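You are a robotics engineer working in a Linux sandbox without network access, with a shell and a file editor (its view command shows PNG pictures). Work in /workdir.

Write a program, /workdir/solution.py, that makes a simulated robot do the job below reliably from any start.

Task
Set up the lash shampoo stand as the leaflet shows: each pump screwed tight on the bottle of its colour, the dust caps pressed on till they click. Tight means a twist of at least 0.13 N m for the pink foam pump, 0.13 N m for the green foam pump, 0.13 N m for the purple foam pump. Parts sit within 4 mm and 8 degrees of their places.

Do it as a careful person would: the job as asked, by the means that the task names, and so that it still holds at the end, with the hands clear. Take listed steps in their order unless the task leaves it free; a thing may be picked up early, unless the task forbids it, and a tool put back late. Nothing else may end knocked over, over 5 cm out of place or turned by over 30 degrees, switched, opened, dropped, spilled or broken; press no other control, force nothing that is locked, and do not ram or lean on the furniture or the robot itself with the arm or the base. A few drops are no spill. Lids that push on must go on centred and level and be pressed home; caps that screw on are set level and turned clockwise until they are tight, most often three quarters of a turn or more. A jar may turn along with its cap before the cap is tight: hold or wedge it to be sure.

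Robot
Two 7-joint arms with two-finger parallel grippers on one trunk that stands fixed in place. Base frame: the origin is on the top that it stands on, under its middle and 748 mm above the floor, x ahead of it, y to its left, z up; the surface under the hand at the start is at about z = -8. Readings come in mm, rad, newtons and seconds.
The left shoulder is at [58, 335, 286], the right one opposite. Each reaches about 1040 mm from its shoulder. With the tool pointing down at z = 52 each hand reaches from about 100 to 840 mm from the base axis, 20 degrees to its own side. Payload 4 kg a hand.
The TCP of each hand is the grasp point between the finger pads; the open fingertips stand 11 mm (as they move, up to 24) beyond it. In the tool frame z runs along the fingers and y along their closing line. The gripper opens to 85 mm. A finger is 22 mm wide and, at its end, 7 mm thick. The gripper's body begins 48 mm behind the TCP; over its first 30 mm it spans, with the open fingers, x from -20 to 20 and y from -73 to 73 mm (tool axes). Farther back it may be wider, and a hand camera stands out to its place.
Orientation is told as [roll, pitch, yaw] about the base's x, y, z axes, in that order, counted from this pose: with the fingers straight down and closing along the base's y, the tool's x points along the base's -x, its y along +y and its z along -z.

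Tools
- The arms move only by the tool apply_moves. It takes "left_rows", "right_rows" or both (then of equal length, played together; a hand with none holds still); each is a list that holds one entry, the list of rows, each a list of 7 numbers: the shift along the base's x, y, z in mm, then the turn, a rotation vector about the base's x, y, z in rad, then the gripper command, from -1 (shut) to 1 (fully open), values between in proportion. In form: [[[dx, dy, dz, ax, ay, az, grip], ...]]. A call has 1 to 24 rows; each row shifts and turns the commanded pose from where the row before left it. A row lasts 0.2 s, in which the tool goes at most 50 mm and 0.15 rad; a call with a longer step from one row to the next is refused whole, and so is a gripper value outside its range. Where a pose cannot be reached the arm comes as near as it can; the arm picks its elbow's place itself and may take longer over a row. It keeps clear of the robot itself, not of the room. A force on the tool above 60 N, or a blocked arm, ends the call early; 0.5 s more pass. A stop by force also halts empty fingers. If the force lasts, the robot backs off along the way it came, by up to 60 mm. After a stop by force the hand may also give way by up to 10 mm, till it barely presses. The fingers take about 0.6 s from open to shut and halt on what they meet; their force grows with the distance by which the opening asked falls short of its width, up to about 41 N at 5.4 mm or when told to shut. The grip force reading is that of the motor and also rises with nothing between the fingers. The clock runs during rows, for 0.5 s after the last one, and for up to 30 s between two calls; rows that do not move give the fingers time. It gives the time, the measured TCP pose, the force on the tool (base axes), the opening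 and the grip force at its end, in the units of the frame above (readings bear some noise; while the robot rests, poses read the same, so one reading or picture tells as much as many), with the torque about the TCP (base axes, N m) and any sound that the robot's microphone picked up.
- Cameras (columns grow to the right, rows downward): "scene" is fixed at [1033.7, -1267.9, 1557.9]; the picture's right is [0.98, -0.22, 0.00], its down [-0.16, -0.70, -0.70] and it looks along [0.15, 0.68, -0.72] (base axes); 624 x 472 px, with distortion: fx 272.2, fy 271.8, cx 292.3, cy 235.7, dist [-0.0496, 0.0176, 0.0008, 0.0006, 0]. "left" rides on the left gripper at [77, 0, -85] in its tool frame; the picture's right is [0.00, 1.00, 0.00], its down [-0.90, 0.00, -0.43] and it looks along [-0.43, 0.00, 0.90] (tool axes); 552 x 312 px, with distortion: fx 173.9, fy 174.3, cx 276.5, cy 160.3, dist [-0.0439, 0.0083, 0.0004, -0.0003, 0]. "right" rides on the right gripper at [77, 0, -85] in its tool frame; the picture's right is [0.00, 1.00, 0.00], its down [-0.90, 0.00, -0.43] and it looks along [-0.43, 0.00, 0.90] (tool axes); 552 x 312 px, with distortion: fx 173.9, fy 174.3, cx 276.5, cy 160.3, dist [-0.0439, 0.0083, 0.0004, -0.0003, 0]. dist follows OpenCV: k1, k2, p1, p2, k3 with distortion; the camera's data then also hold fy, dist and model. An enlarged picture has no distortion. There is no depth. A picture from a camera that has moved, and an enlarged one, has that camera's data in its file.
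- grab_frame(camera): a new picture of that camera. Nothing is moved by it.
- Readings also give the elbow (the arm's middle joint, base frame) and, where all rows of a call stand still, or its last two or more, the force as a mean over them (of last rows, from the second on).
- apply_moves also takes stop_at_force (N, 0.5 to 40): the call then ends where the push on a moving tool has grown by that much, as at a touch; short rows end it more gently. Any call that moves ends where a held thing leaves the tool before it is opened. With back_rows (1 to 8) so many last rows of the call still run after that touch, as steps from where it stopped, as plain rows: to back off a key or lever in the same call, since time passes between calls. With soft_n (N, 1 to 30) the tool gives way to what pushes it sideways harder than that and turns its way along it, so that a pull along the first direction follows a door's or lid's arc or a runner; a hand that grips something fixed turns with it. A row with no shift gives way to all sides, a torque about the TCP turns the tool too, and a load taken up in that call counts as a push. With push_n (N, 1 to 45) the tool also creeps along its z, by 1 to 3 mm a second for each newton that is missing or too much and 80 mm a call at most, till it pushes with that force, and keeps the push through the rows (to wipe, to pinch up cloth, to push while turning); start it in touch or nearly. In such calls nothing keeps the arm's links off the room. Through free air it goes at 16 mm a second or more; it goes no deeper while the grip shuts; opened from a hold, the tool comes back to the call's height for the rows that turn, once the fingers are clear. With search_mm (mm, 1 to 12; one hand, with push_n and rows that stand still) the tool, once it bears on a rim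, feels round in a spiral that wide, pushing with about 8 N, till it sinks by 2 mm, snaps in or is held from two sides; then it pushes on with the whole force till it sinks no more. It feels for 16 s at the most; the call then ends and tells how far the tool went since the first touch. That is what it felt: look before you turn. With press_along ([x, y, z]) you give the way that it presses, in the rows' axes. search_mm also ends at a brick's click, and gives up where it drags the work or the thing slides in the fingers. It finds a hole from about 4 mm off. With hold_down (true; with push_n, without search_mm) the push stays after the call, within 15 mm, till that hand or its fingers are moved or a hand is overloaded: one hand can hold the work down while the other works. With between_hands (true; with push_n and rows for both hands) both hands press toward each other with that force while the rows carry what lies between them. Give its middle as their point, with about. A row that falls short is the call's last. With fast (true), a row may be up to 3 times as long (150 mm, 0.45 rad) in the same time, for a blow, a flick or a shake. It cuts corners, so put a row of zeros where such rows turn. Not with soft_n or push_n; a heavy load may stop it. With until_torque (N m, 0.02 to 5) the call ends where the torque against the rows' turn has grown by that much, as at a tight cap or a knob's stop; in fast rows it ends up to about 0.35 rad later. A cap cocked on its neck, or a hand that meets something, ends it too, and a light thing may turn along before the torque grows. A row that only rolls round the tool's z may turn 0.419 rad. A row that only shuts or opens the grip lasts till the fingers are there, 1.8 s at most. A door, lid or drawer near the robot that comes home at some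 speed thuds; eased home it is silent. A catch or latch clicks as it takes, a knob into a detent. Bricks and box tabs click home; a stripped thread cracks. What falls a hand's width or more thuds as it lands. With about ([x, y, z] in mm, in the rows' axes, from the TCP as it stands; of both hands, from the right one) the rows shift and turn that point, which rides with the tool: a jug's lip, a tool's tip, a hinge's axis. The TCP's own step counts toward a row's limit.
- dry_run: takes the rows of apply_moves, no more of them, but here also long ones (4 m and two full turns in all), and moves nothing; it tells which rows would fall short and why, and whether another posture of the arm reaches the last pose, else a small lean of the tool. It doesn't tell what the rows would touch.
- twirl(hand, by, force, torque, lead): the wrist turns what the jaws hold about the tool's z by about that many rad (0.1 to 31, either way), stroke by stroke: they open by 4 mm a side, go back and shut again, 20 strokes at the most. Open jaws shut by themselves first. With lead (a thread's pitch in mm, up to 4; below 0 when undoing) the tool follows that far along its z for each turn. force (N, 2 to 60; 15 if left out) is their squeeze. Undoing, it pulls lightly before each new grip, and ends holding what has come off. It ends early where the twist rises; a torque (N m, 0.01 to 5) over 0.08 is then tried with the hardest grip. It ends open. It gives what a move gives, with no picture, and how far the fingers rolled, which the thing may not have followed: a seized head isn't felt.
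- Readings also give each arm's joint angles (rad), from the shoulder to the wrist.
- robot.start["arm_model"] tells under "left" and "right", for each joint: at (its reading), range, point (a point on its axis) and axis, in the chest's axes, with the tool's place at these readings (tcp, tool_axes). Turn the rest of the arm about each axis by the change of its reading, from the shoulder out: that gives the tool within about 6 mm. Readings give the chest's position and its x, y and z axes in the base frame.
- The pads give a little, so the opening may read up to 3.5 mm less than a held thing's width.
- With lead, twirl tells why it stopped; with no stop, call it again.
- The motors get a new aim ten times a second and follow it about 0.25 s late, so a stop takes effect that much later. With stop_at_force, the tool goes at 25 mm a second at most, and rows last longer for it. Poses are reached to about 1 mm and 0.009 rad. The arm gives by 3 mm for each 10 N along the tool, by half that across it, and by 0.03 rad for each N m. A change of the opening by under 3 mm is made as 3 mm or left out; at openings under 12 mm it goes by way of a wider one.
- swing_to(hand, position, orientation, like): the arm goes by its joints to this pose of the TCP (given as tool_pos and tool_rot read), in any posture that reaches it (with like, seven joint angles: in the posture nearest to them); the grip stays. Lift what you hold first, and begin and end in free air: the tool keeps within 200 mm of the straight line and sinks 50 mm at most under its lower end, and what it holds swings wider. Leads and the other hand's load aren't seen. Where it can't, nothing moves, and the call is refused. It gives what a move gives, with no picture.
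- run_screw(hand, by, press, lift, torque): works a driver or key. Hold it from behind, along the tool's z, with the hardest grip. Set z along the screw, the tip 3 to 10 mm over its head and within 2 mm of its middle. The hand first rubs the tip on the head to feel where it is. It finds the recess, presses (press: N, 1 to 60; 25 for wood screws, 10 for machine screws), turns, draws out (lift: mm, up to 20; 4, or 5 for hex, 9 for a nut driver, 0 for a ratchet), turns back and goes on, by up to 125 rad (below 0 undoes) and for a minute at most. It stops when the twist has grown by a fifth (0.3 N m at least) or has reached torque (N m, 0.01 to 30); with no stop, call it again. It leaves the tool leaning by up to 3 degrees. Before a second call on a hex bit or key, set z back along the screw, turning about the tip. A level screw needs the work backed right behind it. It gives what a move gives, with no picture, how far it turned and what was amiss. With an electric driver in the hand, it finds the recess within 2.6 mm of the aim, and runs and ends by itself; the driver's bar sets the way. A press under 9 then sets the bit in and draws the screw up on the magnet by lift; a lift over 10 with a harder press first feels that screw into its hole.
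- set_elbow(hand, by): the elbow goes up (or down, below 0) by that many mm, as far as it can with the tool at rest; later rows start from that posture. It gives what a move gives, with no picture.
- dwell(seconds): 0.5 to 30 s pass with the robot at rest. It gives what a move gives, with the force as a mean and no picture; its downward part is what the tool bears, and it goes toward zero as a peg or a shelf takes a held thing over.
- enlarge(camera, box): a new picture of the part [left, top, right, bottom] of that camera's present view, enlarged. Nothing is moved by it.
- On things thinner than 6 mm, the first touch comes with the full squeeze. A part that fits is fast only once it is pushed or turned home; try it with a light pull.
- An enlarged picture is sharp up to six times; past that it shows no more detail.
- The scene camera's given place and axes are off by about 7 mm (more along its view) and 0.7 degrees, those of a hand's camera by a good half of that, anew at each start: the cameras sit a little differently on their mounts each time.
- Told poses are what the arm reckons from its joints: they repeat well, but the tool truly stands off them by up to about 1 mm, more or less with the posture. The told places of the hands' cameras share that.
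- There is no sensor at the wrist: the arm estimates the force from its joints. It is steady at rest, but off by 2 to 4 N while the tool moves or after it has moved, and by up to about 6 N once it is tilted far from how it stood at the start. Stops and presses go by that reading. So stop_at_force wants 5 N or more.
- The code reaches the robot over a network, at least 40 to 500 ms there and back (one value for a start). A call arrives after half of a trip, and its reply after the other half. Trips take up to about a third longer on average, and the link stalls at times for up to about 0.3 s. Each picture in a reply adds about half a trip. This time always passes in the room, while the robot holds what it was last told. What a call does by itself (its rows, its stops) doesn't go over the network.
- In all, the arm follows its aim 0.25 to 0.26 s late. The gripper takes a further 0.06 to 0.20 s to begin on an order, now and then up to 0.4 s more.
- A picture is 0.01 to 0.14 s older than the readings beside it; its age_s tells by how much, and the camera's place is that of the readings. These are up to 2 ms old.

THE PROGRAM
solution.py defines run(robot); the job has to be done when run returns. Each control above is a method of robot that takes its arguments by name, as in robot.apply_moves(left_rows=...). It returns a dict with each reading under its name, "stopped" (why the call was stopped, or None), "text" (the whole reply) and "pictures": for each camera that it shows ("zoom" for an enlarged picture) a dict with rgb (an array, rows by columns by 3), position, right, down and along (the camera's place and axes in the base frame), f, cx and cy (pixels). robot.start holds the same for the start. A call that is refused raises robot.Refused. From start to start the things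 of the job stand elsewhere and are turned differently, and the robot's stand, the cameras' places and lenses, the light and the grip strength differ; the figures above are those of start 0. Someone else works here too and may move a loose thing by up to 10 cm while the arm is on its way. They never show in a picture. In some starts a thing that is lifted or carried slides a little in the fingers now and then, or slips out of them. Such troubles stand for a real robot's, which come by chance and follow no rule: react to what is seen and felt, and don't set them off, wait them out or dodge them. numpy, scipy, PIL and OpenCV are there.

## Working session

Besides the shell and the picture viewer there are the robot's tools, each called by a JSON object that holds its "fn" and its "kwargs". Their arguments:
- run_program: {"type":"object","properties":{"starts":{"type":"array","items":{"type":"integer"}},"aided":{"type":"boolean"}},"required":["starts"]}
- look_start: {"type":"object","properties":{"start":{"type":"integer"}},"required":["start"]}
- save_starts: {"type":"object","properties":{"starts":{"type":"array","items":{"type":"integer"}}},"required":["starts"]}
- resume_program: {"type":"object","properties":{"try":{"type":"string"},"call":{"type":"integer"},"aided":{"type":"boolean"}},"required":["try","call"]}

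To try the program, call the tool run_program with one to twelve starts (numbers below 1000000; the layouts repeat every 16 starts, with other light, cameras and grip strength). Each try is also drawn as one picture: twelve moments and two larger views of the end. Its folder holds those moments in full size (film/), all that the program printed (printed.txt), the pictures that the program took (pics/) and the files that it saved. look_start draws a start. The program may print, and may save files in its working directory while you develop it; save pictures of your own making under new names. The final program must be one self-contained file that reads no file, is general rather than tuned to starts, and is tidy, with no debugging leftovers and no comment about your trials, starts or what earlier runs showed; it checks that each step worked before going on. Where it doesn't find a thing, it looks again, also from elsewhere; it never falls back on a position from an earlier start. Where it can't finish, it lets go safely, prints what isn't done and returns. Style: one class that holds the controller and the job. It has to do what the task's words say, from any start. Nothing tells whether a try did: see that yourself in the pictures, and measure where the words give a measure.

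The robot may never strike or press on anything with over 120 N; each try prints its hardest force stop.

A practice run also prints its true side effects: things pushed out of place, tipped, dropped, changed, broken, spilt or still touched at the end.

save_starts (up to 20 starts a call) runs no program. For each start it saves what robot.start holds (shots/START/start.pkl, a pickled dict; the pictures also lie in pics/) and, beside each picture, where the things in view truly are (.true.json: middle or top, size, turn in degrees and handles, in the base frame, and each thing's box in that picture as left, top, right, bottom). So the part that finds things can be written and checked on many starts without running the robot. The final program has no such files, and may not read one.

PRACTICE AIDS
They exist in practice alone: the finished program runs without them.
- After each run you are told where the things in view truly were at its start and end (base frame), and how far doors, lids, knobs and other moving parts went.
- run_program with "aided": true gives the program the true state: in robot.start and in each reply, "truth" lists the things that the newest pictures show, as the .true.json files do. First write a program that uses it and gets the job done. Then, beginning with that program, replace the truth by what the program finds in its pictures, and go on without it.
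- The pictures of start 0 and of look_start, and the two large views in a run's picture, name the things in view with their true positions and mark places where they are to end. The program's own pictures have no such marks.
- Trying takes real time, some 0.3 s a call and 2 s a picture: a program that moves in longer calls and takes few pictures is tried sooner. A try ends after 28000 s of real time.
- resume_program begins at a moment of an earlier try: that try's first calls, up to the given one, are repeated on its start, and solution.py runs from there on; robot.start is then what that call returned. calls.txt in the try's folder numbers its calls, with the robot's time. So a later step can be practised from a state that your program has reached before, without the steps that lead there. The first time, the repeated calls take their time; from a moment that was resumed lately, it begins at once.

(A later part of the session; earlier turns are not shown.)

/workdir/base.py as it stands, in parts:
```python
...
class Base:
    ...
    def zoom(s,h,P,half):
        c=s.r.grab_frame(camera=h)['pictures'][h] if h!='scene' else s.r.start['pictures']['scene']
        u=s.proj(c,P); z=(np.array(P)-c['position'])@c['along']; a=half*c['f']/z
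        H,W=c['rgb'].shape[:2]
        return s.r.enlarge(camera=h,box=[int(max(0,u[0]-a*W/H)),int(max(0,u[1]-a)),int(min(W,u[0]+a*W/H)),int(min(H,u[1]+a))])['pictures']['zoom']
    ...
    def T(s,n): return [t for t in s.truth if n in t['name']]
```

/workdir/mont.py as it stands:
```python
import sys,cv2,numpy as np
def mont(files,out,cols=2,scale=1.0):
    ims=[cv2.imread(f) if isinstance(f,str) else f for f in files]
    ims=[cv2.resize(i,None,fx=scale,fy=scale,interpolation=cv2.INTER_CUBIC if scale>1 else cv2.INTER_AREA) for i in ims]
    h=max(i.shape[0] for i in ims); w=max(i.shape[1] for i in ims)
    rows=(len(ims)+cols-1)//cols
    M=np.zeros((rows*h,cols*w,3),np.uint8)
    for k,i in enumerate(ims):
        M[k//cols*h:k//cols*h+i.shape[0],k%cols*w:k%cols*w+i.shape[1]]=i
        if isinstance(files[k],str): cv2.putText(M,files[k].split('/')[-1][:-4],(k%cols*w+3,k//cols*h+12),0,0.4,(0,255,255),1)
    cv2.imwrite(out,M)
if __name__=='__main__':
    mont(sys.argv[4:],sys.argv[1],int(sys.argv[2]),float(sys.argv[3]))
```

{"fn": "run_program", "kwargs": {"starts": [0], "aided": true}}

```text
start 0: the program ran to its end; ended at 29 s after 20 calls; force stops 0; side effects: none; picture: runs/006_start0/film.png
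truly, at the start (base frame, mm): foamer stand middle [460.0, -53.0, 8.0], turned -64.0 degrees; pink foamer bottle middle [366.0, -166.0, 45.0], turned 146.0 degrees; green foamer bottle middle [418.0, -305.0, 45.0], turned 46.0 degrees; purple foamer bottle middle [239.0, -175.0, 45.0], turned -148.0 degrees; cleansing brush middle [252.0, -246.0, 47.0], turned 49.0 degrees; cleansing brush middle [305.0, -185.0, 47.0], turned 49.0 degrees; pink foam pump middle [783.0, 386.0, 10.0], turned -159.0 degrees; clear dust cap middle [645.0, 1.0, 9.0], turned 4.0 degrees; green foam pump middle [546.0, 381.0, 10.0], turned -48.0 degrees; clear dust cap middle [742.0, 120.0, 15.0], turned 68.0 degrees; purple foam pump middle [641.0, 204.0, 16.0], turned -23.0 degrees; clear dust cap middle [781.0, 159.0, 15.0], turned 126.0 degrees; pump tray middle [673.0, 182.0, 33.0], turned 48.0 degrees; bottle tray middle [324.0, -255.0, 7.0], turned 49.0 degrees; lash shampoo stand leaflet middle [253.0, 150.0, 124.0], turned 43.0 degrees; pink staff t-shirt middle [344.0, 597.0, 40.0], its own corners (two of the hem, then the upper outer ends) [[420.0, 541.0, 0.0], [324.0, 590.0, -2.0], [490.0, 640.0, 8.0], [356.0, 507.0, -2.0]], the middle of its top edge [283.0, 695.0, 1.0], 12% lying open
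truly, at the end (base frame, mm): foamer stand middle [460.0, -53.0, 8.0], turned -64.0 degrees; pink foamer bottle middle [366.0, -166.0, 45.0], turned 146.0 degrees; green foamer bottle middle [418.0, -305.0, 45.0], turned 46.0 degrees; purple foamer bottle middle [239.0, -175.0, 45.0], turned -148.0 degrees; pink foam pump middle [783.0, 386.0, 10.0], turned -159.0 degrees; clear dust cap middle [645.0, 1.0, 9.0], turned 4.0 degrees; green foam pump middle [546.0, 381.0, 10.0], turned -48.0 degrees; clear dust cap middle [742.0, 120.0, 15.0], turned 68.0 degrees; purple foam pump middle [641.0, 204.0, 16.0], turned -23.0 degrees; clear dust cap middle [781.0, 159.0, 15.0], turned 126.0 degrees; pink staff t-shirt middle [344.0, 597.0, 40.0], its own corners (two of the hem, then the upper outer ends) [[420.0, 541.0, 0.0], [324.0, 590.0, -2.0], [490.0, 640.0, 8.0], [356.0, 507.0, -2.0]], the middle of its top edge [283.0, 695.0, 1.0], 12% lying open; linen tub middle [353.0, 620.0, 34.0], turned 48.0 degrees; blonde brow powder case lid middle [820.0, 633.0, 124.0], turned to -0.0 degrees (shut 0.0, open 105.0); blonde brow powder case middle [820.0, 633.0, 117.0], turned 48.0 degrees
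truly, parts that move: blonde brow powder case lid turns from 0 (shut) to 105 (open) degrees: -0 at the start, -0 to -0 on the way, -0 at the end; rose blush compact lid turns from 0 (shut) to 105 (open) degrees: -0 at the start, -0 to -0 on the way, -0 at the end
tilt': 90, 'foot_top_z': [-12.0, 32.0]}, {'name': 'clear dust cap', 'centre': [645.0, 1.0, 9.0], 'size': [35.0, 35.0, 34.0], 'yaw': 4.0, 'tilt': 0, 'foot_top_z': [-8.0, 26.0]}, {'name': 'green foam pump', 'centre': [546.0, 381.0, 10.0], 'size': [37.0, 37.0, 115.0], 'yaw': -48.0, 'tilt': 90, 'foot_top_z': [-15.0, 36.0]}, {'name': 'clear dust cap', 'centre': [742.0, 120.0, 15.0], 'size': [35.0, 35.0, 34.0], 'yaw': 68.0, 'tilt': 0, 'foot_top_z': [-2.0, 32.0]}, {'name': 'purple foam pump', 'centre': [641.0, 204.0, 16.0], 'size': [37.0, 37.0, 115.0], 'yaw': -23.0, 'tilt': 90, 'foot_top_z': [-2.0, 35.0]}, {'name': 'clear dust cap', 'centre': [781.0, 159.0, 15.0], 'size': [35.0, 35.0, 34.0], 'yaw': 126.0, 'tilt': 0, 'foot_top_z': [-2.0, 32.0]}, {'name': 'pump tray', 'centre': [673.0, 182.0, 33.0], 'size': [250.0, 280.0, 82.0], 'yaw': 48.0, 'tilt': 0, 'foot_top_z': [-8.0, 74.0]}, {'name': 'lash shampoo stand leaflet', 'centre': [253.0, 150.0, 124.0], 'size': [420.0, 193.0, 265.0], 'yaw': 43.0, 'tilt': 0, 'foot_top_z': [-8.0, 257.0]}], 'pictures': {}}
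[-0.14  0.66 -0.61  1.05  0.36  1.53  1.19]
t: 26.2
left_tool_pos: [600.5, 250.1, 299.3]
left_tool_rot: [0.002, 0.0, 1.569]
left_contact_force: [0.7, -0.4, -0.7]
left_moment: [0.0, 0.02, 0.01]
left_opening: 9.9
left_grasp_force: 0.2
left_joint angles: [-0.14, 0.66, -0.606, 1.051, 0.356, 1.529, 1.194]
left_elbow: [311.9, 372.1, 620.9]
right_tool_pos: [599.9, 85.5, 540.5]
right_tool_rot: [0.002, 1.127, -1.572]
right_contact_force: [0.6, -0.4, -1.2]
right_moment: [-0.13, 0.25, -0.28]
right_opening: 85.2
right_grasp_force: 0.1
right_joint angles: [0.084, 0.653, -0.414, 0.798, -0.803, 1.302, 1.253]
right_elbow: [312.9, -315.0, 622.1]
chest position: [-0.2, 0.1, 285.8]
chest axes: [[1.0, 0.0, 0.0], [0.0, 1.0, 0.0], [0.0, 0.0, 1.0]]
t: 28.6
left_tool_pos: [500.0, 450.3, 350.1]
left_tool_rot: [0.002, 0.002, 1.567]
left_contact_force: [1.8, -0.1, -0.7]
left_moment: [-0.02, 0.12, 0.05]
left_opening: 9.9
left_grasp_force: 0.2
left_joint angles: [-0.435, 0.361, -0.253, 1.286, 0.089, 1.506, 1.766]
left_elbow: [190.8, 397.1, 679.7]
right_tool_pos: [599.9, 85.6, 540.4]
right_tool_rot: [0.002, 1.127, -1.572]
right_contact_force: [0.6, -0.3, -1.1]
right_moment: [-0.14, 0.24, -0.28]
right_opening: 85.2
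right_grasp_force: 0.0
right_joint angles: [0.084, 0.653, -0.414, 0.798, -0.803, 1.302, 1.253]
right_elbow: [312.9, -315.0, 622.1]
chest position: [-0.2, 0.1, 285.8]
chest axes: [[1.0, 0.0001, 0.0], [-0.0001, 1.0, 0.0], [0.0, 0.0, 1.0]]
```

```bash
cd /workdir; cut -c1-420 runs/006_start0/printed.txt | head -24; cat runs/006_start0/calls.txt; python3 mont.py tmp/m.png 2 1.4 $(ls runs/006_start0/pics/*zoom.png)
```

```text
[-0.    0.63 -0.78]
t: 19.3
left_tool_pos: [600.2, 250.1, 299.8]
left_tool_rot: [-0.004, -0.004, 0.002]
left_contact_force: [0.5, 0.5, 0.1]
left_moment: [-0.06, 0.19, 0.09]
left_opening: 40.3
left_grasp_force: 0.1
left_joint angles: [-0.267, 0.742, -0.946, 1.056, 0.579, 1.585, 2.621]
left_elbow: [327.8, 411.9, 600.0]
right_tool_pos: [599.9, 85.6, 540.5]
right_tool_rot: [0.0, 1.128, -1.575]
right_contact_force: [0.5, -0.3, -1.2]
right_moment: [-0.13, 0.25, -0.3]
right_opening: 85.2
right_grasp_force: 0.0
right_joint angles: [0.084, 0.653, -0.414, 0.796, -0.803, 1.302, 1.253]
right_elbow: [312.9, -315.0, 622.1]
chest position: [-0.2, 0.1, 285.8]
chest axes: [[1.0, 0.0, 0.0], [0.0, 1.0, 0.0], [0.0, 0.0, 1.0]]
{'stopped': None, 'text': 'left hand would fall short: row 1 (row 1: joint 4 at its end (1 is at the shoulder); short by 185.0 mm and 0.0 rad; no clear posture reaches the last pose from here)', 'left hand would fall short': 'row 1 (row 1: joint 4 at its end (1 is at the shoulder); short by 185.0 mm and 0.0 rad; no clear posture reaches the last pose from here)', 'truth': [{'name': 'foamer stand', 'centre': [460.0, -
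{'stopped': None, 'text': 'every row is in reach', 'every row is in reach': '', 'truth': [{'name': 'foamer stand', 'centre': [460.0, -53.0, 8.0], 'size': [210.0, 90.0, 32.0], 'yaw': -64.0, 'tilt': 0, 'foot_top_z': [-8.0, 24.0]}, {'name': 'pink foamer bottle', 'centre': [366.0, -166.0, 45.0], 'size': [40.0, 40.0, 95.0], 'yaw': 146.0, 'tilt': 0, 'foot_top_z': [-2.0, 93.0]}, {'name': 'green foamer bottle', 'centre': [41
[-0.14  0.66 -0.61  1.05  0.36  1.53  1.19]
t: 26.2
1 4.0 s apply_moves
2 5.3 s apply_moves
3 5.4 s enlarge
4 7.0 s apply_moves
5 10.9 s apply_moves
6 12.1 s apply_moves
7 13.3 s apply_moves
8 14.6 s apply_moves
9 19.3 s swing_to
10 19.4 s enlarge
11 22.4 s apply_moves
12 22.5 s enlarge
13 23.7 s apply_moves
14 23.7 s enlarge
15 25.1 s apply_moves
16 25.2 s enlarge
17 25.3 s dry_run
18 25.4 s dry_run
19 26.2 s swing_to
20 28.6 s swing_to
```

View /workdir/tmp/m.png

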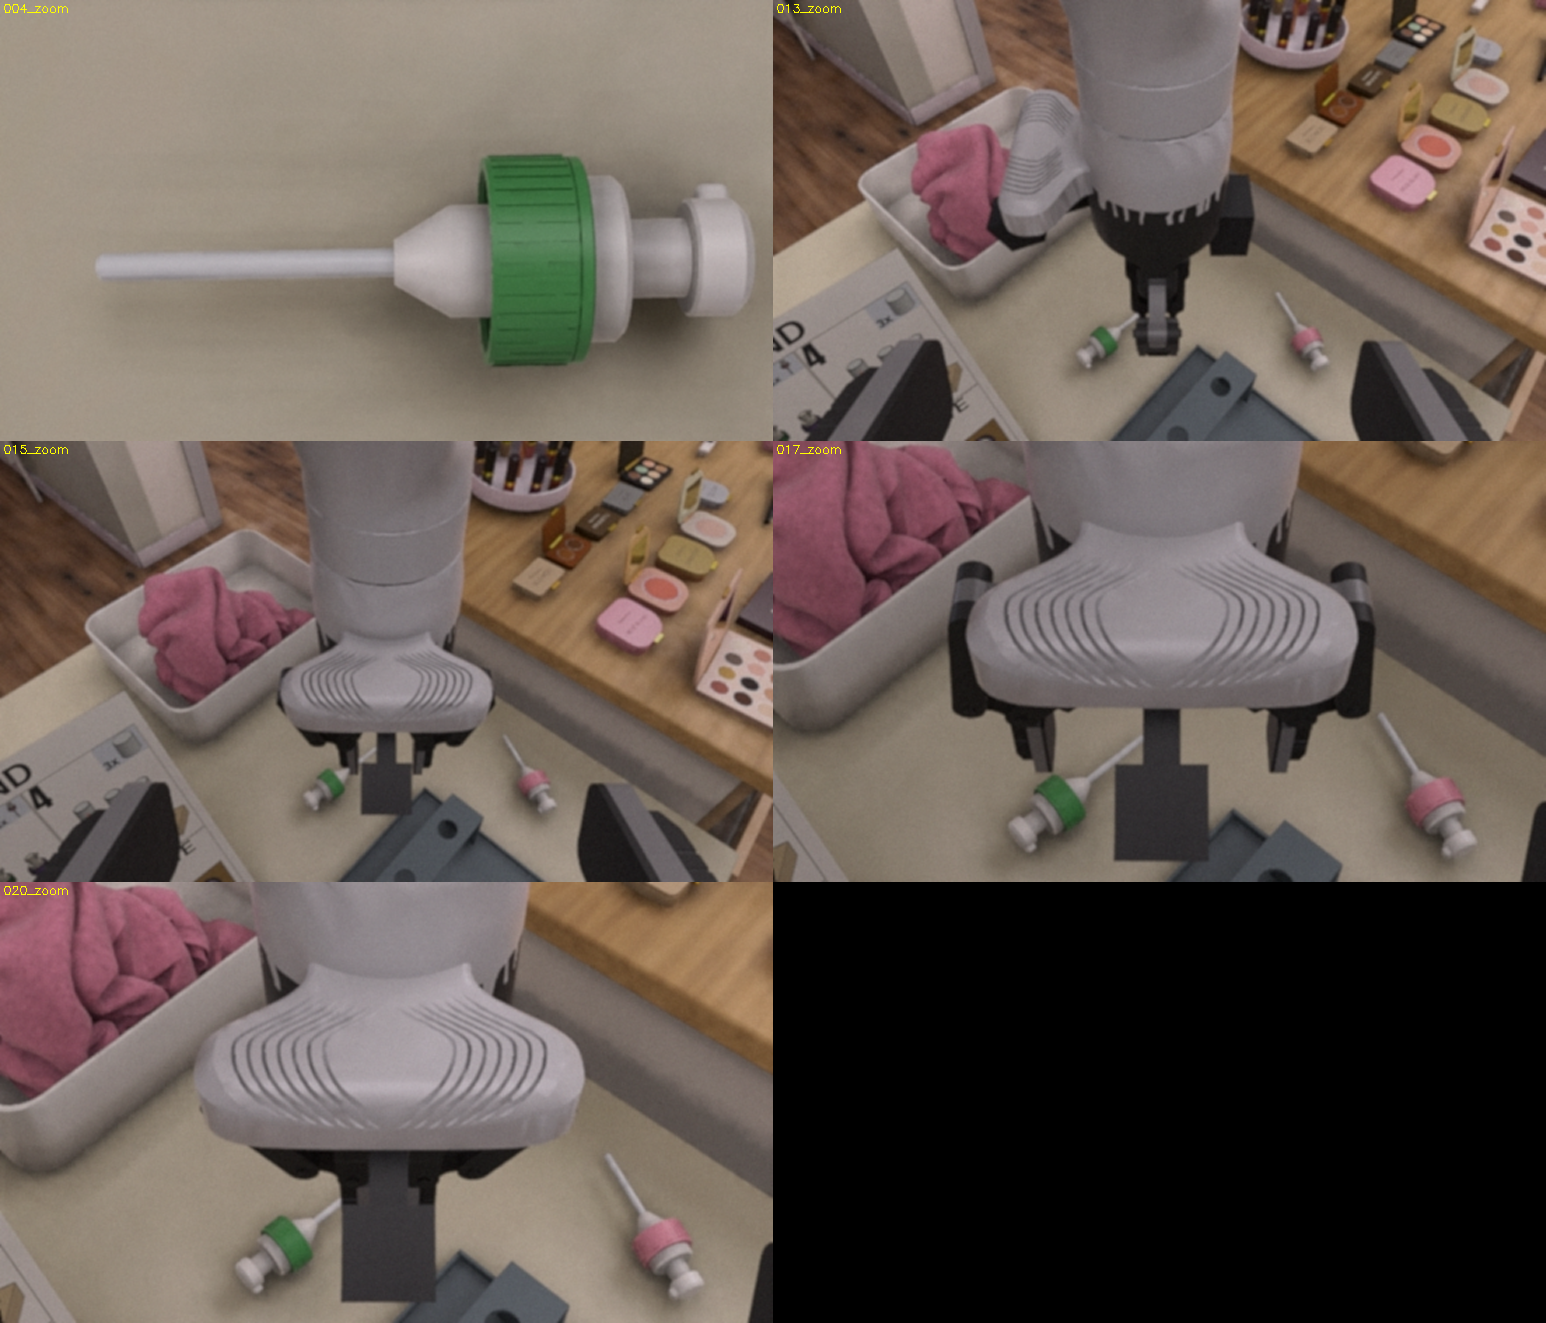

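```bash
cd /workdir; cat > exp.py <<'E'
def run(robot):
    b=Base(robot)
    P=np.array(b.T('pump tray')[0]['centre'])
    b.zoom('scene',P,240)
    P=np.array(b.T('foamer stand')[0]['centre'])
    b.zoom('scene',P,600)
E
cat base.py exp.py > solution.py
```

```text
(no output)
```

{"fn": "run_program", "kwargs": {"starts": [1,2,3,4,5,6,7,8,9,10,11,13], "aided": true}}

```text
start 1: the program ran to its end; ended at 0 s after 2 calls; force stops 0; side effects: none; picture: runs/007_start1/film.png
truly, at the start (base frame, mm): foamer stand middle [489.0, -35.0, 11.0], turned 59.0 degrees; pink foamer bottle middle [155.0, -199.0, 48.0], turned 99.0 degrees; green foamer bottle middle [265.0, -316.0, 48.0], turned 75.0 degrees; purple foamer bottle middle [377.0, -270.0, 48.0], turned 168.0 degrees; cleansing brush middle [221.0, -186.0, 50.0], turned 41.0 degrees; cleansing brush middle [282.0, -134.0, 50.0], turned 41.0 degrees; pink foam pump middle [780.0, 293.0, 13.0], turned 123.0 degrees; clear dust cap middle [675.0, 140.0, 18.0], turned -31.0 degrees; green foam pump middle [696.0, 244.0, 27.0], turned 176.0 degrees; clear dust cap middle [720.0, 98.0, 18.0], turned 145.0 degrees; purple foam pump middle [608.0, 113.0, 26.0], turned 0.0 degrees; clear dust cap middle [816.0, 165.0, 18.0], turned -150.0 degrees; bottle tray middle [291.0, -206.0, 10.0], turned 41.0 degrees; lash shampoo stand leaflet middle [233.0, 162.0, 128.0], turned 41.0 degrees; pump tray middle [695.0, 199.0, 36.0], turned 43.0 degrees
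truly, at the end (base frame, mm): foamer stand middle [489.0, -35.0, 11.0], turned 59.0 degrees; pink foamer bottle middle [155.0, -199.0, 48.0], turned 99.0 degrees; green foamer bottle middle [265.0, -316.0, 48.0], turned 75.0 degrees; purple foamer bottle middle [377.0, -270.0, 48.0], turned 168.0 degrees; cleansing brush middle [221.0, -186.0, 50.0], turned 41.0 degrees; cleansing brush middle [282.0, -134.0, 50.0], turned 41.0 degrees; pink foam pump middle [780.0, 293.0, 13.0], turned 123.0 degrees; clear dust cap middle [675.0, 140.0, 18.0], turned -31.0 degrees; green foam pump middle [696.0, 244.0, 27.0], turned 176.0 degrees; clear dust cap middle [720.0, 98.0, 18.0], turned 145.0 degrees; purple foam pump middle [608.0, 113.0, 26.0], turned 0.0 degrees; clear dust cap middle [816.0, 165.0, 18.0], turned -150.0 degrees; bottle tray middle [291.0, -206.0, 10.0], turned 41.0 degrees; lash shampoo stand leaflet middle [233.0, 162.0, 128.0], turned 41.0 degrees; pump tray middle [695.0, 199.0, 36.0], turned 43.0 degrees

start 2: the program ran to its end; ended at 1 s after 2 calls; force stops 0; side effects: none; picture: runs/007_start2/film.png
truly, at the start (base frame, mm): foamer stand middle [495.0, -72.0, 10.0], turned -39.0 degrees; pink foamer bottle middle [345.0, -245.0, 47.0], turned -162.0 degrees; green foamer bottle middle [206.0, -334.0, 47.0], turned 145.0 degrees; purple foamer bottle middle [428.0, -294.0, 47.0], turned 52.0 degrees; cleansing brush middle [226.0, -291.0, 49.0], turned 45.0 degrees; cleansing brush middle [282.0, -234.0, 49.0], turned 45.0 degrees; pink foam pump middle [704.0, 319.0, 19.0], turned 88.0 degrees; clear dust cap middle [702.0, -31.0, 17.0], turned -81.0 degrees; green foam pump middle [605.0, 180.0, 18.0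], turned -23.0 degrees; clear dust cap middle [754.0, 49.0, 17.0], turned 45.0 degrees; purple foam pump middle [619.0, 32.0, 18.0], turned 29.0 degrees; clear dust cap middle [833.0, 54.0, 17.0], turned 142.0 degrees; lash shampoo stand leaflet middle [298.0, 103.0, 126.0], turned 45.0 degrees; bottle tray middle [296.0, -305.0, 9.0], turned 45.0 degrees; pump tray middle [712.0, 91.0, 35.0], turned 45.0 degrees
truly, at the end (base frame, mm): foamer stand middle [495.0, -72.0, 10.0], turned -39.0 degrees; pink foamer bottle middle [345.0, -245.0, 47.0], turned -162.0 degrees; green foamer bottle middle [206.0, -334.0, 47.0], turned 145.0 degrees; purple foamer bottle middle [428.0, -294.0, 47.0], turned 52.0 degrees; cleansing brush middle [226.0, -291.0, 49.0], turned 45.0 degrees; cleansing brush middle [282.0, -234.0, 49.0], turned 45.0 degrees; pink foam pump middle [704.0, 319.0, 19.0], turned 88.0 degrees; clear dust cap middle [702.0, -31.0, 17.0], turned -81.0 degrees; green foam pump middle [605.0, 180.0, 18.0], turned -23.0 degrees; clear dust cap middle [754.0, 49.0, 17.0], turned 45.0 degrees; purple foam pump middle [619.0, 32.0, 18.0], turned 29.0 degrees; clear dust cap middle [833.0, 54.0, 17.0], turned 142.0 degrees; lash shampoo stand leaflet middle [298.0, 103.0, 126.0], turned 45.0 degrees; bottle tray middle [296.0, -305.0, 9.0], turned 45.0 degrees; pump tray middle [712.0, 91.0, 35.0], turned 45.0 degrees

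start 3: the program ran to its end; ended at 1 s after 2 calls; force stops 0; side effects: none; picture: runs/007_start3/film.png
truly, at the start (base frame, mm): foamer stand middle [446.0, 0.0, 7.0], turned -107.0 degrees; pink foamer bottle middle [197.0, -209.0, 45.0], turned 83.0 degrees; green foamer bottle middle [367.0, -289.0, 45.0], turned 144.0 degrees; purple foamer bottle middle [330.0, -402.0, 45.0], turned -145.0 degrees; cleansing brush middle [236.0, -250.0, 46.0], turned 45.0 degrees; cleansing brush middle [292.0, -193.0, 46.0], turned 45.0 degrees; pink foam pump middle [736.0, 315.0, 10.0], turned 79.0 degrees; clear dust cap middle [683.0, 63.0, 14.0], turned -33.0 degrees; green foam pump middle [642.0, 166.0, 16.0], turned -111.0 degrees; clear dust cap middle [743.0, 162.0, 14.0], turned -13.0 degrees; purple foam pump middle [510.0, 211.0, 16.0], turned 7.0 degrees; clear dust cap middle [756.0, 220.0, 14.0], turned 52.0 degrees; lash shampoo stand leaflet middle [281.0, 132.0, 124.0], turned 52.0 degrees; bottle tray middle [306.0, -264.0, 6.0], turned 45.0 degrees; pump tray middle [664.0, 200.0, 32.0], turned 52.0 degrees
truly, at the end (base frame, mm): foamer stand middle [446.0, 0.0, 7.0], turned -107.0 degrees; pink foamer bottle middle [197.0, -209.0, 45.0], turned 83.0 degrees; green foamer bottle middle [367.0, -289.0, 45.0], turned 144.0 degrees; purple foamer bottle middle [330.0, -402.0, 45.0], turned -145.0 degrees; cleansing brush middle [236.0, -250.0, 46.0], turned 45.0 degrees; cleansing brush middle [292.0, -193.0, 46.0], turned 45.0 degrees; pink foam pump middle [736.0, 315.0, 10.0], turned 79.0 degrees; clear dust cap middle [683.0, 63.0, 14.0], turned -33.0 degrees; green foam pump middle [642.0, 166.0, 16.0],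 turned -111.0 degrees; clear dust cap middle [743.0, 162.0, 14.0], turned -13.0 degrees; purple foam pump middle [510.0, 211.0, 16.0], turned 7.0 degrees; clear dust cap middle [756.0, 220.0, 14.0], turned 52.0 degrees; lash shampoo stand leaflet middle [281.0, 132.0, 124.0], turned 52.0 degrees; bottle tray middle [306.0, -264.0, 6.0], turned 45.0 degrees; pump tray middle [664.0, 200.0, 32.0], turned 52.0 degrees

start 4: the program ran to its end; ended at 0 s after 2 calls; force stops 0; side effects: none; picture: runs/007_start4/film.png
truly, at the start (base frame, mm): foamer stand middle [514.0, 90.0, 14.0], turned -112.0 degrees; pink foamer bottle middle [531.0, -129.0, 51.0], turned 40.0 degrees; green foamer bottle middle [473.0, -237.0, 51.0], turned 85.0 degrees; purple foamer bottle middle [530.0, -298.0, 51.0], turned -151.0 degrees; cleansing brush middle [433.0, -226.0, 53.0], turned 82.0 degrees; cleansing brush middle [445.0, -147.0, 53.0], turned 82.0 degrees; pink foam pump middle [537.0, 360.0, 22.0], turned 26.0 degrees; clear dust cap middle [649.0, 330.0, 21.0], turned 59.0 degrees; green foam pump middle [557.0, 437.0, 22.0], turned 47.0 degrees; clear dust cap middle [661.0, 403.0, 21.0], turned -93.0 degrees; purple foam pump middle [445.0, 321.0, 31.0], turned 86.0 degrees; clear dust cap middle [664.0, 475.0, 21.0], turned -88.0 degrees; pump tray middle [557.0, 420.0, 39.0], turned 84.0 degrees; lash shampoo stand leaflet middle [252.0, 198.0, 130.0], turned 84.0 degrees; bottle tray middle [499.0, -195.0, 13.0], turned 82.0 degrees
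truly, at the end (base frame, mm): foamer stand middle [514.0, 90.0, 14.0], turned -112.0 degrees; pink foamer bottle middle [531.0, -129.0, 51.0], turned 40.0 degrees; green foamer bottle middle [473.0, -237.0, 51.0], turned 85.0 degrees; purple foamer bottle middle [530.0, -298.0, 51.0], turned -151.0 degrees; cleansing brush middle [433.0, -226.0, 53.0], turned 82.0 degrees; cleansing brush middle [445.0, -147.0, 53.0], turned 82.0 degrees; pink foam pump middle [537.0, 360.0, 22.0], turned 26.0 degrees; clear dust cap middle [649.0, 330.0, 21.0], turned 59.0 degrees; green foam pump middle [557.0, 437.0, 22.0], turned 47.0 degrees; clear dust cap middle [661.0, 403.0, 21.0], turned -93.0 degrees; purple foam pump middle [445.0, 321.0, 31.0], turned 86.0 degrees; clear dust cap middle [664.0, 475.0, 21.0], turned -88.0 degrees; pump tray middle [557.0, 420.0, 39.0], turned 84.0 degrees; lash shampoo stand leaflet middle [252.0, 198.0, 130.0], turned 84.0 degrees; bottle tray middle [499.0, -195.0, 13.0], turned 82.0 degrees

start 5: the program ran to its end; ended at 1 s after 2 calls; force stops 0; side effects: none; picture: runs/007_start5/film.png
truly, at the start (base frame, mm): foamer stand middle [592.0, 127.0, 14.0], turned -92.0 degrees; pink foamer bottle middle [561.0, -91.0, 51.0], turned 90.0 degrees; green foamer bottle middle [638.0, -259.0, 51.0], turned -104.0 degrees; purple foamer bottle middle [553.0, -271.0, 51.0], turned -80.0 degrees; cleansing brush middle [489.0, -204.0, 53.0], turned 83.0 degrees; cleansing brush middle [499.0, -124.0, 53.0], turned 83.0 degrees; pink foam pump middle [602.0, 374.0, 22.0], turned 85.0 degrees; clear dust cap middle [653.0, 335.0, 21.0], turned 75.0 degrees; green foam pump middle [621.0, 444.0, 22.0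], turned 135.0 degrees; clear dust cap middle [707.0, 343.0, 21.0], turned -110.0 degrees; purple foam pump middle [487.0, 473.0, 22.0], turned 18.0 degrees; clear dust cap middle [742.0, 457.0, 21.0], turned 113.0 degrees; pump tray middle [613.0, 420.0, 39.0], turned 75.0 degrees; lash shampoo stand leaflet middle [289.0, 92.0, 131.0], turned 88.0 degrees; bottle tray middle [553.0, -171.0, 13.0], turned 83.0 degrees
truly, at the end (base frame, mm): foamer stand middle [592.0, 127.0, 14.0], turned -92.0 degrees; pink foamer bottle middle [561.0, -91.0, 51.0], turned 90.0 degrees; green foamer bottle middle [638.0, -259.0, 51.0], turned -104.0 degrees; purple foamer bottle middle [553.0, -271.0, 51.0], turned -80.0 degrees; cleansing brush middle [489.0, -204.0, 53.0], turned 83.0 degrees; cleansing brush middle [499.0, -124.0, 53.0], turned 83.0 degrees; pink foam pump middle [602.0, 374.0, 22.0], turned 85.0 degrees; clear dust cap middle [653.0, 335.0, 21.0], turned 75.0 degrees; green foam pump middle [621.0, 444.0, 22.0], turned 135.0 degrees; clear dust cap middle [707.0, 343.0, 21.0], turned -110.0 degrees; purple foam pump middle [487.0, 473.0, 22.0], turned 18.0 degrees; clear dust cap middle [742.0, 457.0, 21.0], turned 113.0 degrees; pump tray middle [613.0, 420.0, 39.0], turned 75.0 degrees; lash shampoo stand leaflet middle [289.0, 92.0, 131.0], turned 88.0 degrees; bottle tray middle [553.0, -171.0, 13.0], turned 83.0 degrees

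start 6: the program ran to its end; ended at 1 s after 2 calls; force stops 0; side effects: none; picture: runs/007_start6/film.png
truly, at the start (base frame, mm): foamer stand middle [440.0, -3.0, 7.0], turned -43.0 degrees; pink foamer bottle middle [306.0, -283.0, 45.0], turned 37.0 degrees; green foamer bottle middle [424.0, -213.0, 45.0], turned 131.0 degrees; purple foamer bottle middle [175.0, -166.0, 45.0], turned -45.0 degrees; cleansing brush middle [239.0, -153.0, 46.0], turned 41.0 degrees; cleansing brush middle [299.0, -100.0, 46.0], turned 41.0 degrees; pink foam pump middle [473.0, 92.0, 10.0], turned 30.0 degrees; clear dust cap middle [668.0, 92.0, 14.0], turned 42.0 degrees; green foam pump middle [526.0, 208.0, 21.0], turned -116.0 degrees; clear dust cap middle [722.0, 167.0, 14.0], turned 8.0 degrees; purple foam pump middle [725.0, 0.0, 10.0], turned -28.0 degrees; clear dust cap middle [793.0, 141.0, 14.0], turned -92.0 degrees; lash shampoo stand leaflet middle [292.0, 183.0, 124.0], turned 42.0 degrees; bottle tray middle [309.0, -172.0, 6.0], turned 41.0 degrees; pump tray middle [681.0, 185.0, 32.0], turned 42.0 degrees
truly, at the end (base frame, mm): foamer stand middle [440.0, -3.0, 7.0], turned -43.0 degrees; pink foamer bottle middle [306.0, -283.0, 45.0], turned 37.0 degrees; green foamer bottle middle [424.0, -213.0, 45.0], turned 131.0 degrees; purple foamer bottle middle [175.0, -166.0, 45.0], turned -45.0 degrees; cleansing brush middle [239.0, -153.0, 46.0], turned 41.0 degrees; cleansing brush middle [299.0, -100.0, 46.0], turned 41.0 degrees; pink foam pump middle [473.0, 92.0, 10.0], turned 30.0 degrees; clear dust cap middle [668.0, 92.0, 14.0], turned 42.0 degrees; green foam pump middle [526.0, 208.0, 21.0], turned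 -116.0 degrees; clear dust cap middle [722.0, 167.0, 14.0], turned 8.0 degrees; purple foam pump middle [725.0, 0.0, 10.0], turned -28.0 degrees; clear dust cap middle [793.0, 141.0, 14.0], turned -92.0 degrees; lash shampoo stand leaflet middle [292.0, 183.0, 124.0], turned 42.0 degrees; bottle tray middle [309.0, -172.0, 6.0], turned 41.0 degrees; pump tray middle [681.0, 185.0, 32.0], turned 42.0 degrees

start 7: the program ran to its end; ended at 1 s after 2 calls; force stops 0; side effects: none; picture: runs/007_start7/film.png
truly, at the start (base frame, mm): foamer stand middle [606.0, 344.0, 12.0], turned -165.0 degrees; pink foamer bottle middle [627.0, 55.0, 50.0], turned 38.0 degrees; green foamer bottle middle [606.0, -58.0, 50.0], turned -9.0 degrees; purple foamer bottle middle [525.0, 112.0, 50.0], turned -58.0 degrees; cleansing brush middle [574.0, 5.0, 51.0], turned 87.0 degrees; cleansing brush middle [578.0, 84.0, 51.0], turned 87.0 degrees; pink foam pump middle [456.0, 709.0, 27.0], turned 78.0 degrees; clear dust cap middle [591.0, 564.0, 19.0], turned 57.0 degrees; green foam pump middle [530.0, 626.0, 21.0], turned -168.0 degrees; clear dust cap middle [647.0, 639.0, 19.0], turned 75.0 degrees; purple foam pump middle [524.0, 389.0, 14.0], turned 101.0 degrees; clear dust cap middle [585.0, 645.0, 19.0], turned 4.0 degrees; pump tray middle [561.0, 624.0, 37.0], turned 98.0 degrees; lash shampoo stand leaflet middle [292.0, 184.0, 129.0], turned 100.0 degrees
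truly, at the end (base frame, mm): foamer stand middle [606.0, 344.0, 12.0], turned -165.0 degrees; pink foamer bottle middle [627.0, 55.0, 50.0], turned 38.0 degrees; green foamer bottle middle [606.0, -58.0, 50.0], turned -9.0 degrees; purple foamer bottle middle [525.0, 112.0, 50.0], turned -58.0 degrees; cleansing brush middle [574.0, 5.0, 51.0], turned 87.0 degrees; cleansing brush middle [578.0, 84.0, 51.0], turned 87.0 degrees; pink foam pump middle [456.0, 709.0, 27.0], turned 78.0 degrees; clear dust cap middle [591.0, 564.0, 19.0], turned 57.0 degrees; green foam pump middle [530.0, 626.0, 21.0], turned -168.0 degrees; clear dust cap middle [647.0, 639.0, 19.0], turned 75.0 degrees; purple foam pump middle [524.0, 389.0, 14.0], turned 101.0 degrees; clear dust cap middle [585.0, 645.0, 19.0], turned 4.0 degrees; pump tray middle [561.0, 624.0, 37.0], turned 98.0 degrees; lash shampoo stand leaflet middle [292.0, 184.0, 129.0], turned 100.0 degrees

start 8: the program ran to its end; ended at 1 s after 2 calls; force stops 0; side effects: none; picture: runs/007_start8/film.png
truly, at the start (base frame, mm): foamer stand middle [434.0, 20.0, 8.0], turned 105.0 degrees; pink foamer bottle middle [305.0, -201.0, 45.0], turned 36.0 degrees; green foamer bottle middle [142.0, -154.0, 45.0], turned 24.0 degrees; purple foamer bottle middle [289.0, -328.0, 45.0], turned 51.0 degrees; cleansing brush middle [173.0, -201.0, 47.0], turned 51.0 degrees; cleansing brush middle [222.0, -138.0, 47.0], turned 51.0 degrees; pink foam pump middle [615.0, 287.0, 16.0], turned -43.0 degrees; clear dust cap middle [624.0, 125.0, 15.0], turned 61.0 degrees; green foam pump middle [657.0, 251.0, 16.0], turned -3.0 degrees; clear dust cap middle [622.0, 24.0, 9.0], turned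 139.0 degrees; purple foam pump middle [787.0, 153.0, 23.0], turned 90.0 degrees; clear dust cap middle [737.0, 171.0, 15.0], turned -17.0 degrees; lash shampoo stand leaflet middle [261.0, 206.0, 124.0], turned 44.0 degrees; bottle tray middle [245.0, -207.0, 7.0], turned 51.0 degrees; pump tray middle [663.0, 226.0, 33.0], turned 50.0 degrees
truly, at the end (base frame, mm): foamer stand middle [434.0, 20.0, 8.0], turned 105.0 degrees; pink foamer bottle middle [305.0, -201.0, 45.0], turned 36.0 degrees; green foamer bottle middle [142.0, -154.0, 45.0], turned 24.0 degrees; purple foamer bottle middle [289.0, -328.0, 45.0], turned 51.0 degrees; cleansing brush middle [173.0, -201.0, 47.0], turned 51.0 degrees; cleansing brush middle [222.0, -138.0, 47.0], turned 51.0 degrees; pink foam pump middle [615.0, 287.0, 16.0], turned -43.0 degrees; clear dust cap middle [624.0, 125.0, 15.0], turned 61.0 degrees; green foam pump middle [657.0, 251.0, 16.0], turned -3.0 degrees; clear dust cap middle [622.0, 24.0, 9.0], turned 139.0 degrees; purple foam pump middle [787.0, 153.0, 23.0], turned 90.0 degrees; clear dust cap middle [737.0, 171.0, 15.0], turned -17.0 degrees; lash shampoo stand leaflet middle [261.0, 206.0, 124.0], turned 44.0 degrees; bottle tray middle [245.0, -207.0, 7.0], turned 51.0 degrees; pump tray middle [663.0, 226.0, 33.0], turned 50.0 degrees

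start 9: the program ran to its end; ended at 0 s after 2 calls; force stops 0; side effects: none; picture: runs/007_start9/film.png
truly, at the start (base frame, mm): foamer stand middle [492.0, 14.0, 10.0], turned 141.0 degrees; pink foamer bottle middle [318.0, -132.0, 47.0], turned 17.0 degrees; green foamer bottle middle [212.0, -183.0, 47.0], turned -58.0 degrees; purple foamer bottle middle [435.0, -265.0, 47.0], turned 25.0 degrees; cleansing brush middle [238.0, -242.0, 49.0], turned 56.0 degrees; cleansing brush middle [283.0, -176.0, 49.0], turned 56.0 degrees; pink foam pump middle [725.0, 325.0, 17.0], turned 165.0 degrees; clear dust cap middle [709.0, 103.0, 17.0], turned 52.0 degrees; green foam pump middle [649.0, 217.0, 18.0], turned 134.0 degrees; purple foam pump middle [533.0, 230.0, 18.0], turned 18.0 degrees; clear dust cap middle [765.0, 255.0, 17.0], turned 55.0 degrees; pump tray middle [678.0, 253.0, 35.0], turned 52.0 degrees; bottle tray middle [310.0, -243.0, 9.0], turned 56.0 degrees; lash shampoo stand leaflet middle [244.0, 154.0, 126.0], turned 54.0 degrees; pink staff t-shirt middle [317.0, 636.0, 42.0], its own corners (two of the hem, then the upper outer ends) [[396.0, 584.0, 2.0], [297.0, 628.0, 0.0], [460.0, 687.0, 10.0], [334.0, 546.0, 0.0]], the middle of its top edge [251.0, 730.0, 3.0], 12% lying open; linen tub middle [325.0, 659.0, 36.0], turned 51.0 degrees
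truly, at the end (base frame, mm): foamer stand middle [492.0, 14.0, 10.0], turned 141.0 degrees; pink foamer bottle middle [318.0, -132.0, 47.0], turned 17.0 degrees; green foamer bottle middle [212.0, -183.0, 47.0], turned -58.0 degrees; purple foamer bottle middle [435.0, -265.0, 47.0], turned 25.0 degrees; cleansing brush middle [238.0, -242.0, 49.0], turned 56.0 degrees; cleansing brush middle [283.0, -176.0, 49.0], turned 56.0 degrees; pink foam pump middle [725.0, 325.0, 17.0], turned 165.0 degrees; clear dust cap middle [709.0, 103.0, 17.0], turned 52.0 degrees; green foam pump middle [649.0, 217.0, 18.0], turned 134.0 degrees; clear dust cap middle [765.0, 184.0, 17.0], turned -136.0 degrees; purple foam pump middle [533.0, 230.0, 18.0], turned 18.0 degrees; clear dust cap middle [765.0, 255.0, 17.0], turned 55.0 degrees; pump tray middle [678.0, 253.0, 35.0], turned 52.0 degrees; bottle tray middle [310.0, -243.0, 9.0], turned 56.0 degrees; lash shampoo stand leaflet middle [244.0, 154.0, 126.0], turned 54.0 degrees; pink staff t-shirt middle [317.0, 636.0, 42.0], its own corners (two of the hem, then the upper outer ends) [[396.0, 584.0, 2.0], [297.0, 628.0, 0.0], [460.0, 687.0, 10.0], [334.0, 546.0, 0.0]], the middle of its top edge [251.0, 730.0, 3.0], 12% lying open

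start 10: the program ran to its end; ended at 1 s after 2 calls; force stops 0; side effects: none; picture: runs/007_start10/film.png
truly, at the start (base frame, mm): foamer stand middle [502.0, -58.0, 15.0], turned 26.0 degrees; pink foamer bottle middle [322.0, -404.0, 52.0], turned -12.0 degrees; green foamer bottle middle [343.0, -182.0, 52.0], turned 20.0 degrees; purple foamer bottle middle [419.0, -324.0, 52.0], turned 59.0 degrees; cleansing brush middle [255.0, -287.0, 54.0], turned 46.0 degrees; cleansing brush middle [311.0, -229.0, 54.0], turned 46.0 degrees; pink foam pump middle [714.0, 330.0, 30.0], turned -72.0 degrees; clear dust cap middle [807.0, 126.0, 22.0], turned -67.0 degrees; green foam pump middle [687.0, 139.0, 23.0], turned 101.0 degrees; clear dust cap middle [713.0, -30.0, 16.0], turned -124.0 degrees; purple foam pump middle [776.0, 228.0, 21.0], turned 161.0 degrees; clear dust cap middle [774.0, 58.0, 22.0], turned 6.0 degrees; lash shampoo stand leaflet middle [290.0, 135.0, 131.0], turned 45.0 degrees; pump tray middle [714.0, 165.0, 40.0], turned 48.0 degrees; bottle tray middle [326.0, -299.0, 14.0], turned 46.0 degrees
truly, at the end (base frame, mm): foamer stand middle [502.0, -58.0, 15.0], turned 26.0 degrees; pink foamer bottle middle [322.0, -404.0, 52.0], turned -12.0 degrees; green foamer bottle middle [343.0, -182.0, 52.0], turned 20.0 degrees; purple foamer bottle middle [419.0, -324.0, 52.0], turned 59.0 degrees; cleansing brush middle [255.0, -287.0, 54.0], turned 46.0 degrees; cleansing brush middle [311.0, -229.0, 54.0], turned 46.0 degrees; pink foam pump middle [714.0, 330.0, 30.0], turned -72.0 degrees; clear dust cap middle [807.0, 126.0, 22.0], turned -67.0 degrees; green foam pump middle [687.0, 139.0, 23.0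], turned 101.0 degrees; clear dust cap middle [713.0, -30.0, 16.0], turned -124.0 degrees; purple foam pump middle [776.0, 228.0, 21.0], turned 161.0 degrees; clear dust cap middle [774.0, 58.0, 22.0], turned 6.0 degrees; lash shampoo stand leaflet middle [290.0, 135.0, 131.0], turned 45.0 degrees; pump tray middle [714.0, 165.0, 40.0], turned 48.0 degrees; bottle tray middle [326.0, -299.0, 14.0], turned 46.0 degrees

start 11: the program ran to its end; ended at 0 s after 2 calls; force stops 0; side effects: none; picture: runs/007_start11/film.png
truly, at the start (base frame, mm): foamer stand middle [490.0, -33.0, 9.0], turned -139.0 degrees; pink foamer bottle middle [309.0, -136.0, 46.0], turned 89.0 degrees; green foamer bottle middle [499.0, -262.0, 46.0], turned -132.0 degrees; purple foamer bottle middle [313.0, -342.0, 46.0], turned -25.0 degrees; cleansing brush middle [282.0, -263.0, 48.0], turned 55.0 degrees; cleansing brush middle [328.0, -198.0, 48.0], turned 55.0 degrees; pink foam pump middle [693.0, 374.0, 17.0], turned -42.0 degrees; clear dust cap middle [696.0, 89.0, 16.0], turned -65.0 degrees; green foam pump middle [609.0, 108.0, 11.0], turned -86.0 degrees; clear dust cap middle [780.0, 146.0, 16.0], turned -85.0 degrees; purple foam pump middle [686.0, 193.0, 17.0], turned 106.0 degrees; clear dust cap middle [760.0, 239.0, 16.0], turned 65.0 degrees; bottle tray middle [354.0, -265.0, 8.0], turned 55.0 degrees; lash shampoo stand leaflet middle [300.0, 149.0, 125.0], turned 57.0 degrees; pump tray middle [700.0, 204.0, 34.0], turned 51.0 degrees
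truly, at the end (base frame, mm): foamer stand middle [490.0, -33.0, 9.0], turned -139.0 degrees; pink foamer bottle middle [309.0, -136.0, 46.0], turned 89.0 degrees; green foamer bottle middle [499.0, -262.0, 46.0], turned -132.0 degrees; purple foamer bottle middle [313.0, -342.0, 46.0], turned -25.0 degrees; cleansing brush middle [282.0, -263.0, 48.0], turned 55.0 degrees; cleansing brush middle [328.0, -198.0, 48.0], turned 55.0 degrees; pink foam pump middle [693.0, 374.0, 17.0], turned -42.0 degrees; clear dust cap middle [696.0, 89.0, 16.0], turned -65.0 degrees; green foam pump middle [609.0, 108.0, 11.0], turned -86.0 degrees; clear dust cap middle [780.0, 146.0, 16.0], turned -85.0 degrees; purple foam pump middle [686.0, 193.0, 17.0], turned 106.0 degrees; clear dust cap middle [760.0, 239.0, 16.0], turned 65.0 degrees; bottle tray middle [354.0, -265.0, 8.0], turned 55.0 degrees; lash shampoo stand leaflet middle [300.0, 149.0, 125.0], turned 57.0 degrees; pump tray middle [700.0, 204.0, 34.0], turned 51.0 degrees

start 13: the program ran to its end; ended at 0 s after 2 calls; force stops 0; side effects: none; picture: runs/007_start13/film.png
truly, at the start (base frame, mm): foamer stand middle [530.0, -30.0, 14.0], turned 167.0 degrees; pink foamer bottle middle [371.0, -184.0, 52.0], turned 35.0 degrees; green foamer bottle middle [230.0, -217.0, 52.0], turned 67.0 degrees; purple foamer bottle middle [288.0, -299.0, 52.0], turned -105.0 degrees; cleansing brush middle [267.0, -244.0, 53.0], turned 54.0 degrees; cleansing brush middle [314.0, -180.0, 53.0], turned 54.0 degrees; pink foam pump middle [691.0, 209.0, 23.0], turned 106.0 degrees; clear dust cap middle [756.0, 122.0, 21.0], turned 22.0 degrees; green foam pump middle [574.0, 314.0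, 23.0], turned 72.0 degrees; clear dust cap middle [641.0, 59.0, 15.0], turned -10.0 degrees; purple foam pump middle [869.0, 399.0, 24.0], turned -39.0 degrees; clear dust cap middle [810.0, 190.0, 21.0], turned 153.0 degrees; bottle tray middle [339.0, -248.0, 13.0], turned 54.0 degrees; lash shampoo stand leaflet middle [262.0, 142.0, 131.0], turned 51.0 degrees; pump tray middle [686.0, 217.0, 39.0], turned 51.0 degrees
truly, at the end (base frame, mm): foamer stand middle [530.0, -30.0, 14.0], turned 167.0 degrees; pink foamer bottle middle [371.0, -184.0, 52.0], turned 35.0 degrees; green foamer bottle middle [230.0, -217.0, 52.0], turned 67.0 degrees; purple foamer bottle middle [288.0, -299.0, 52.0], turned -105.0 degrees; cleansing brush middle [267.0, -244.0, 53.0], turned 54.0 degrees; cleansing brush middle [314.0, -180.0, 53.0], turned 54.0 degrees; pink foam pump middle [691.0, 209.0, 23.0], turned 106.0 degrees; clear dust cap middle [756.0, 122.0, 21.0], turned 22.0 degrees; green foam pump middle [574.0, 314.0, 23.0], turned 72.0 degrees; clear dust cap middle [641.0, 59.0, 15.0], turned -10.0 degrees; purple foam pump middle [869.0, 399.0, 24.0], turned -39.0 degrees; clear dust cap middle [810.0, 190.0, 21.0], turned 153.0 degrees; bottle tray middle [339.0, -248.0, 13.0], turned 54.0 degrees; lash shampoo stand leaflet middle [262.0, 142.0, 131.0], turned 51.0 degrees; pump tray middle [686.0, 217.0, 39.0], turned 51.0 degrees
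```

{"fn": "save_starts", "kwargs": {"starts": [16,17,20,23,28,30,31,44,46]}}

```text
shots/16: start.pkl, pics/000_scene.true.json, pics/000_right.true.json, pics/000_left.true.json
shots/17: start.pkl, pics/000_scene.true.json, pics/000_right.true.json, pics/000_left.true.json
shots/20: start.pkl, pics/000_scene.true.json, pics/000_right.true.json, pics/000_left.true.json
shots/23: start.pkl, pics/000_scene.true.json, pics/000_right.true.json, pics/000_left.true.json
shots/28: start.pkl, pics/000_scene.true.json, pics/000_right.true.json, pics/000_left.true.json
shots/30: start.pkl, pics/000_scene.true.json, pics/000_right.true.json, pics/000_left.true.json
shots/31: start.pkl, pics/000_scene.true.json, pics/000_right.true.json, pics/000_left.true.json
shots/44: start.pkl, pics/000_scene.true.json, pics/000_right.true.json, pics/000_left.true.json
shots/46: start.pkl, pics/000_scene.true.json, pics/000_right.true.json, pics/000_left.true.json
```

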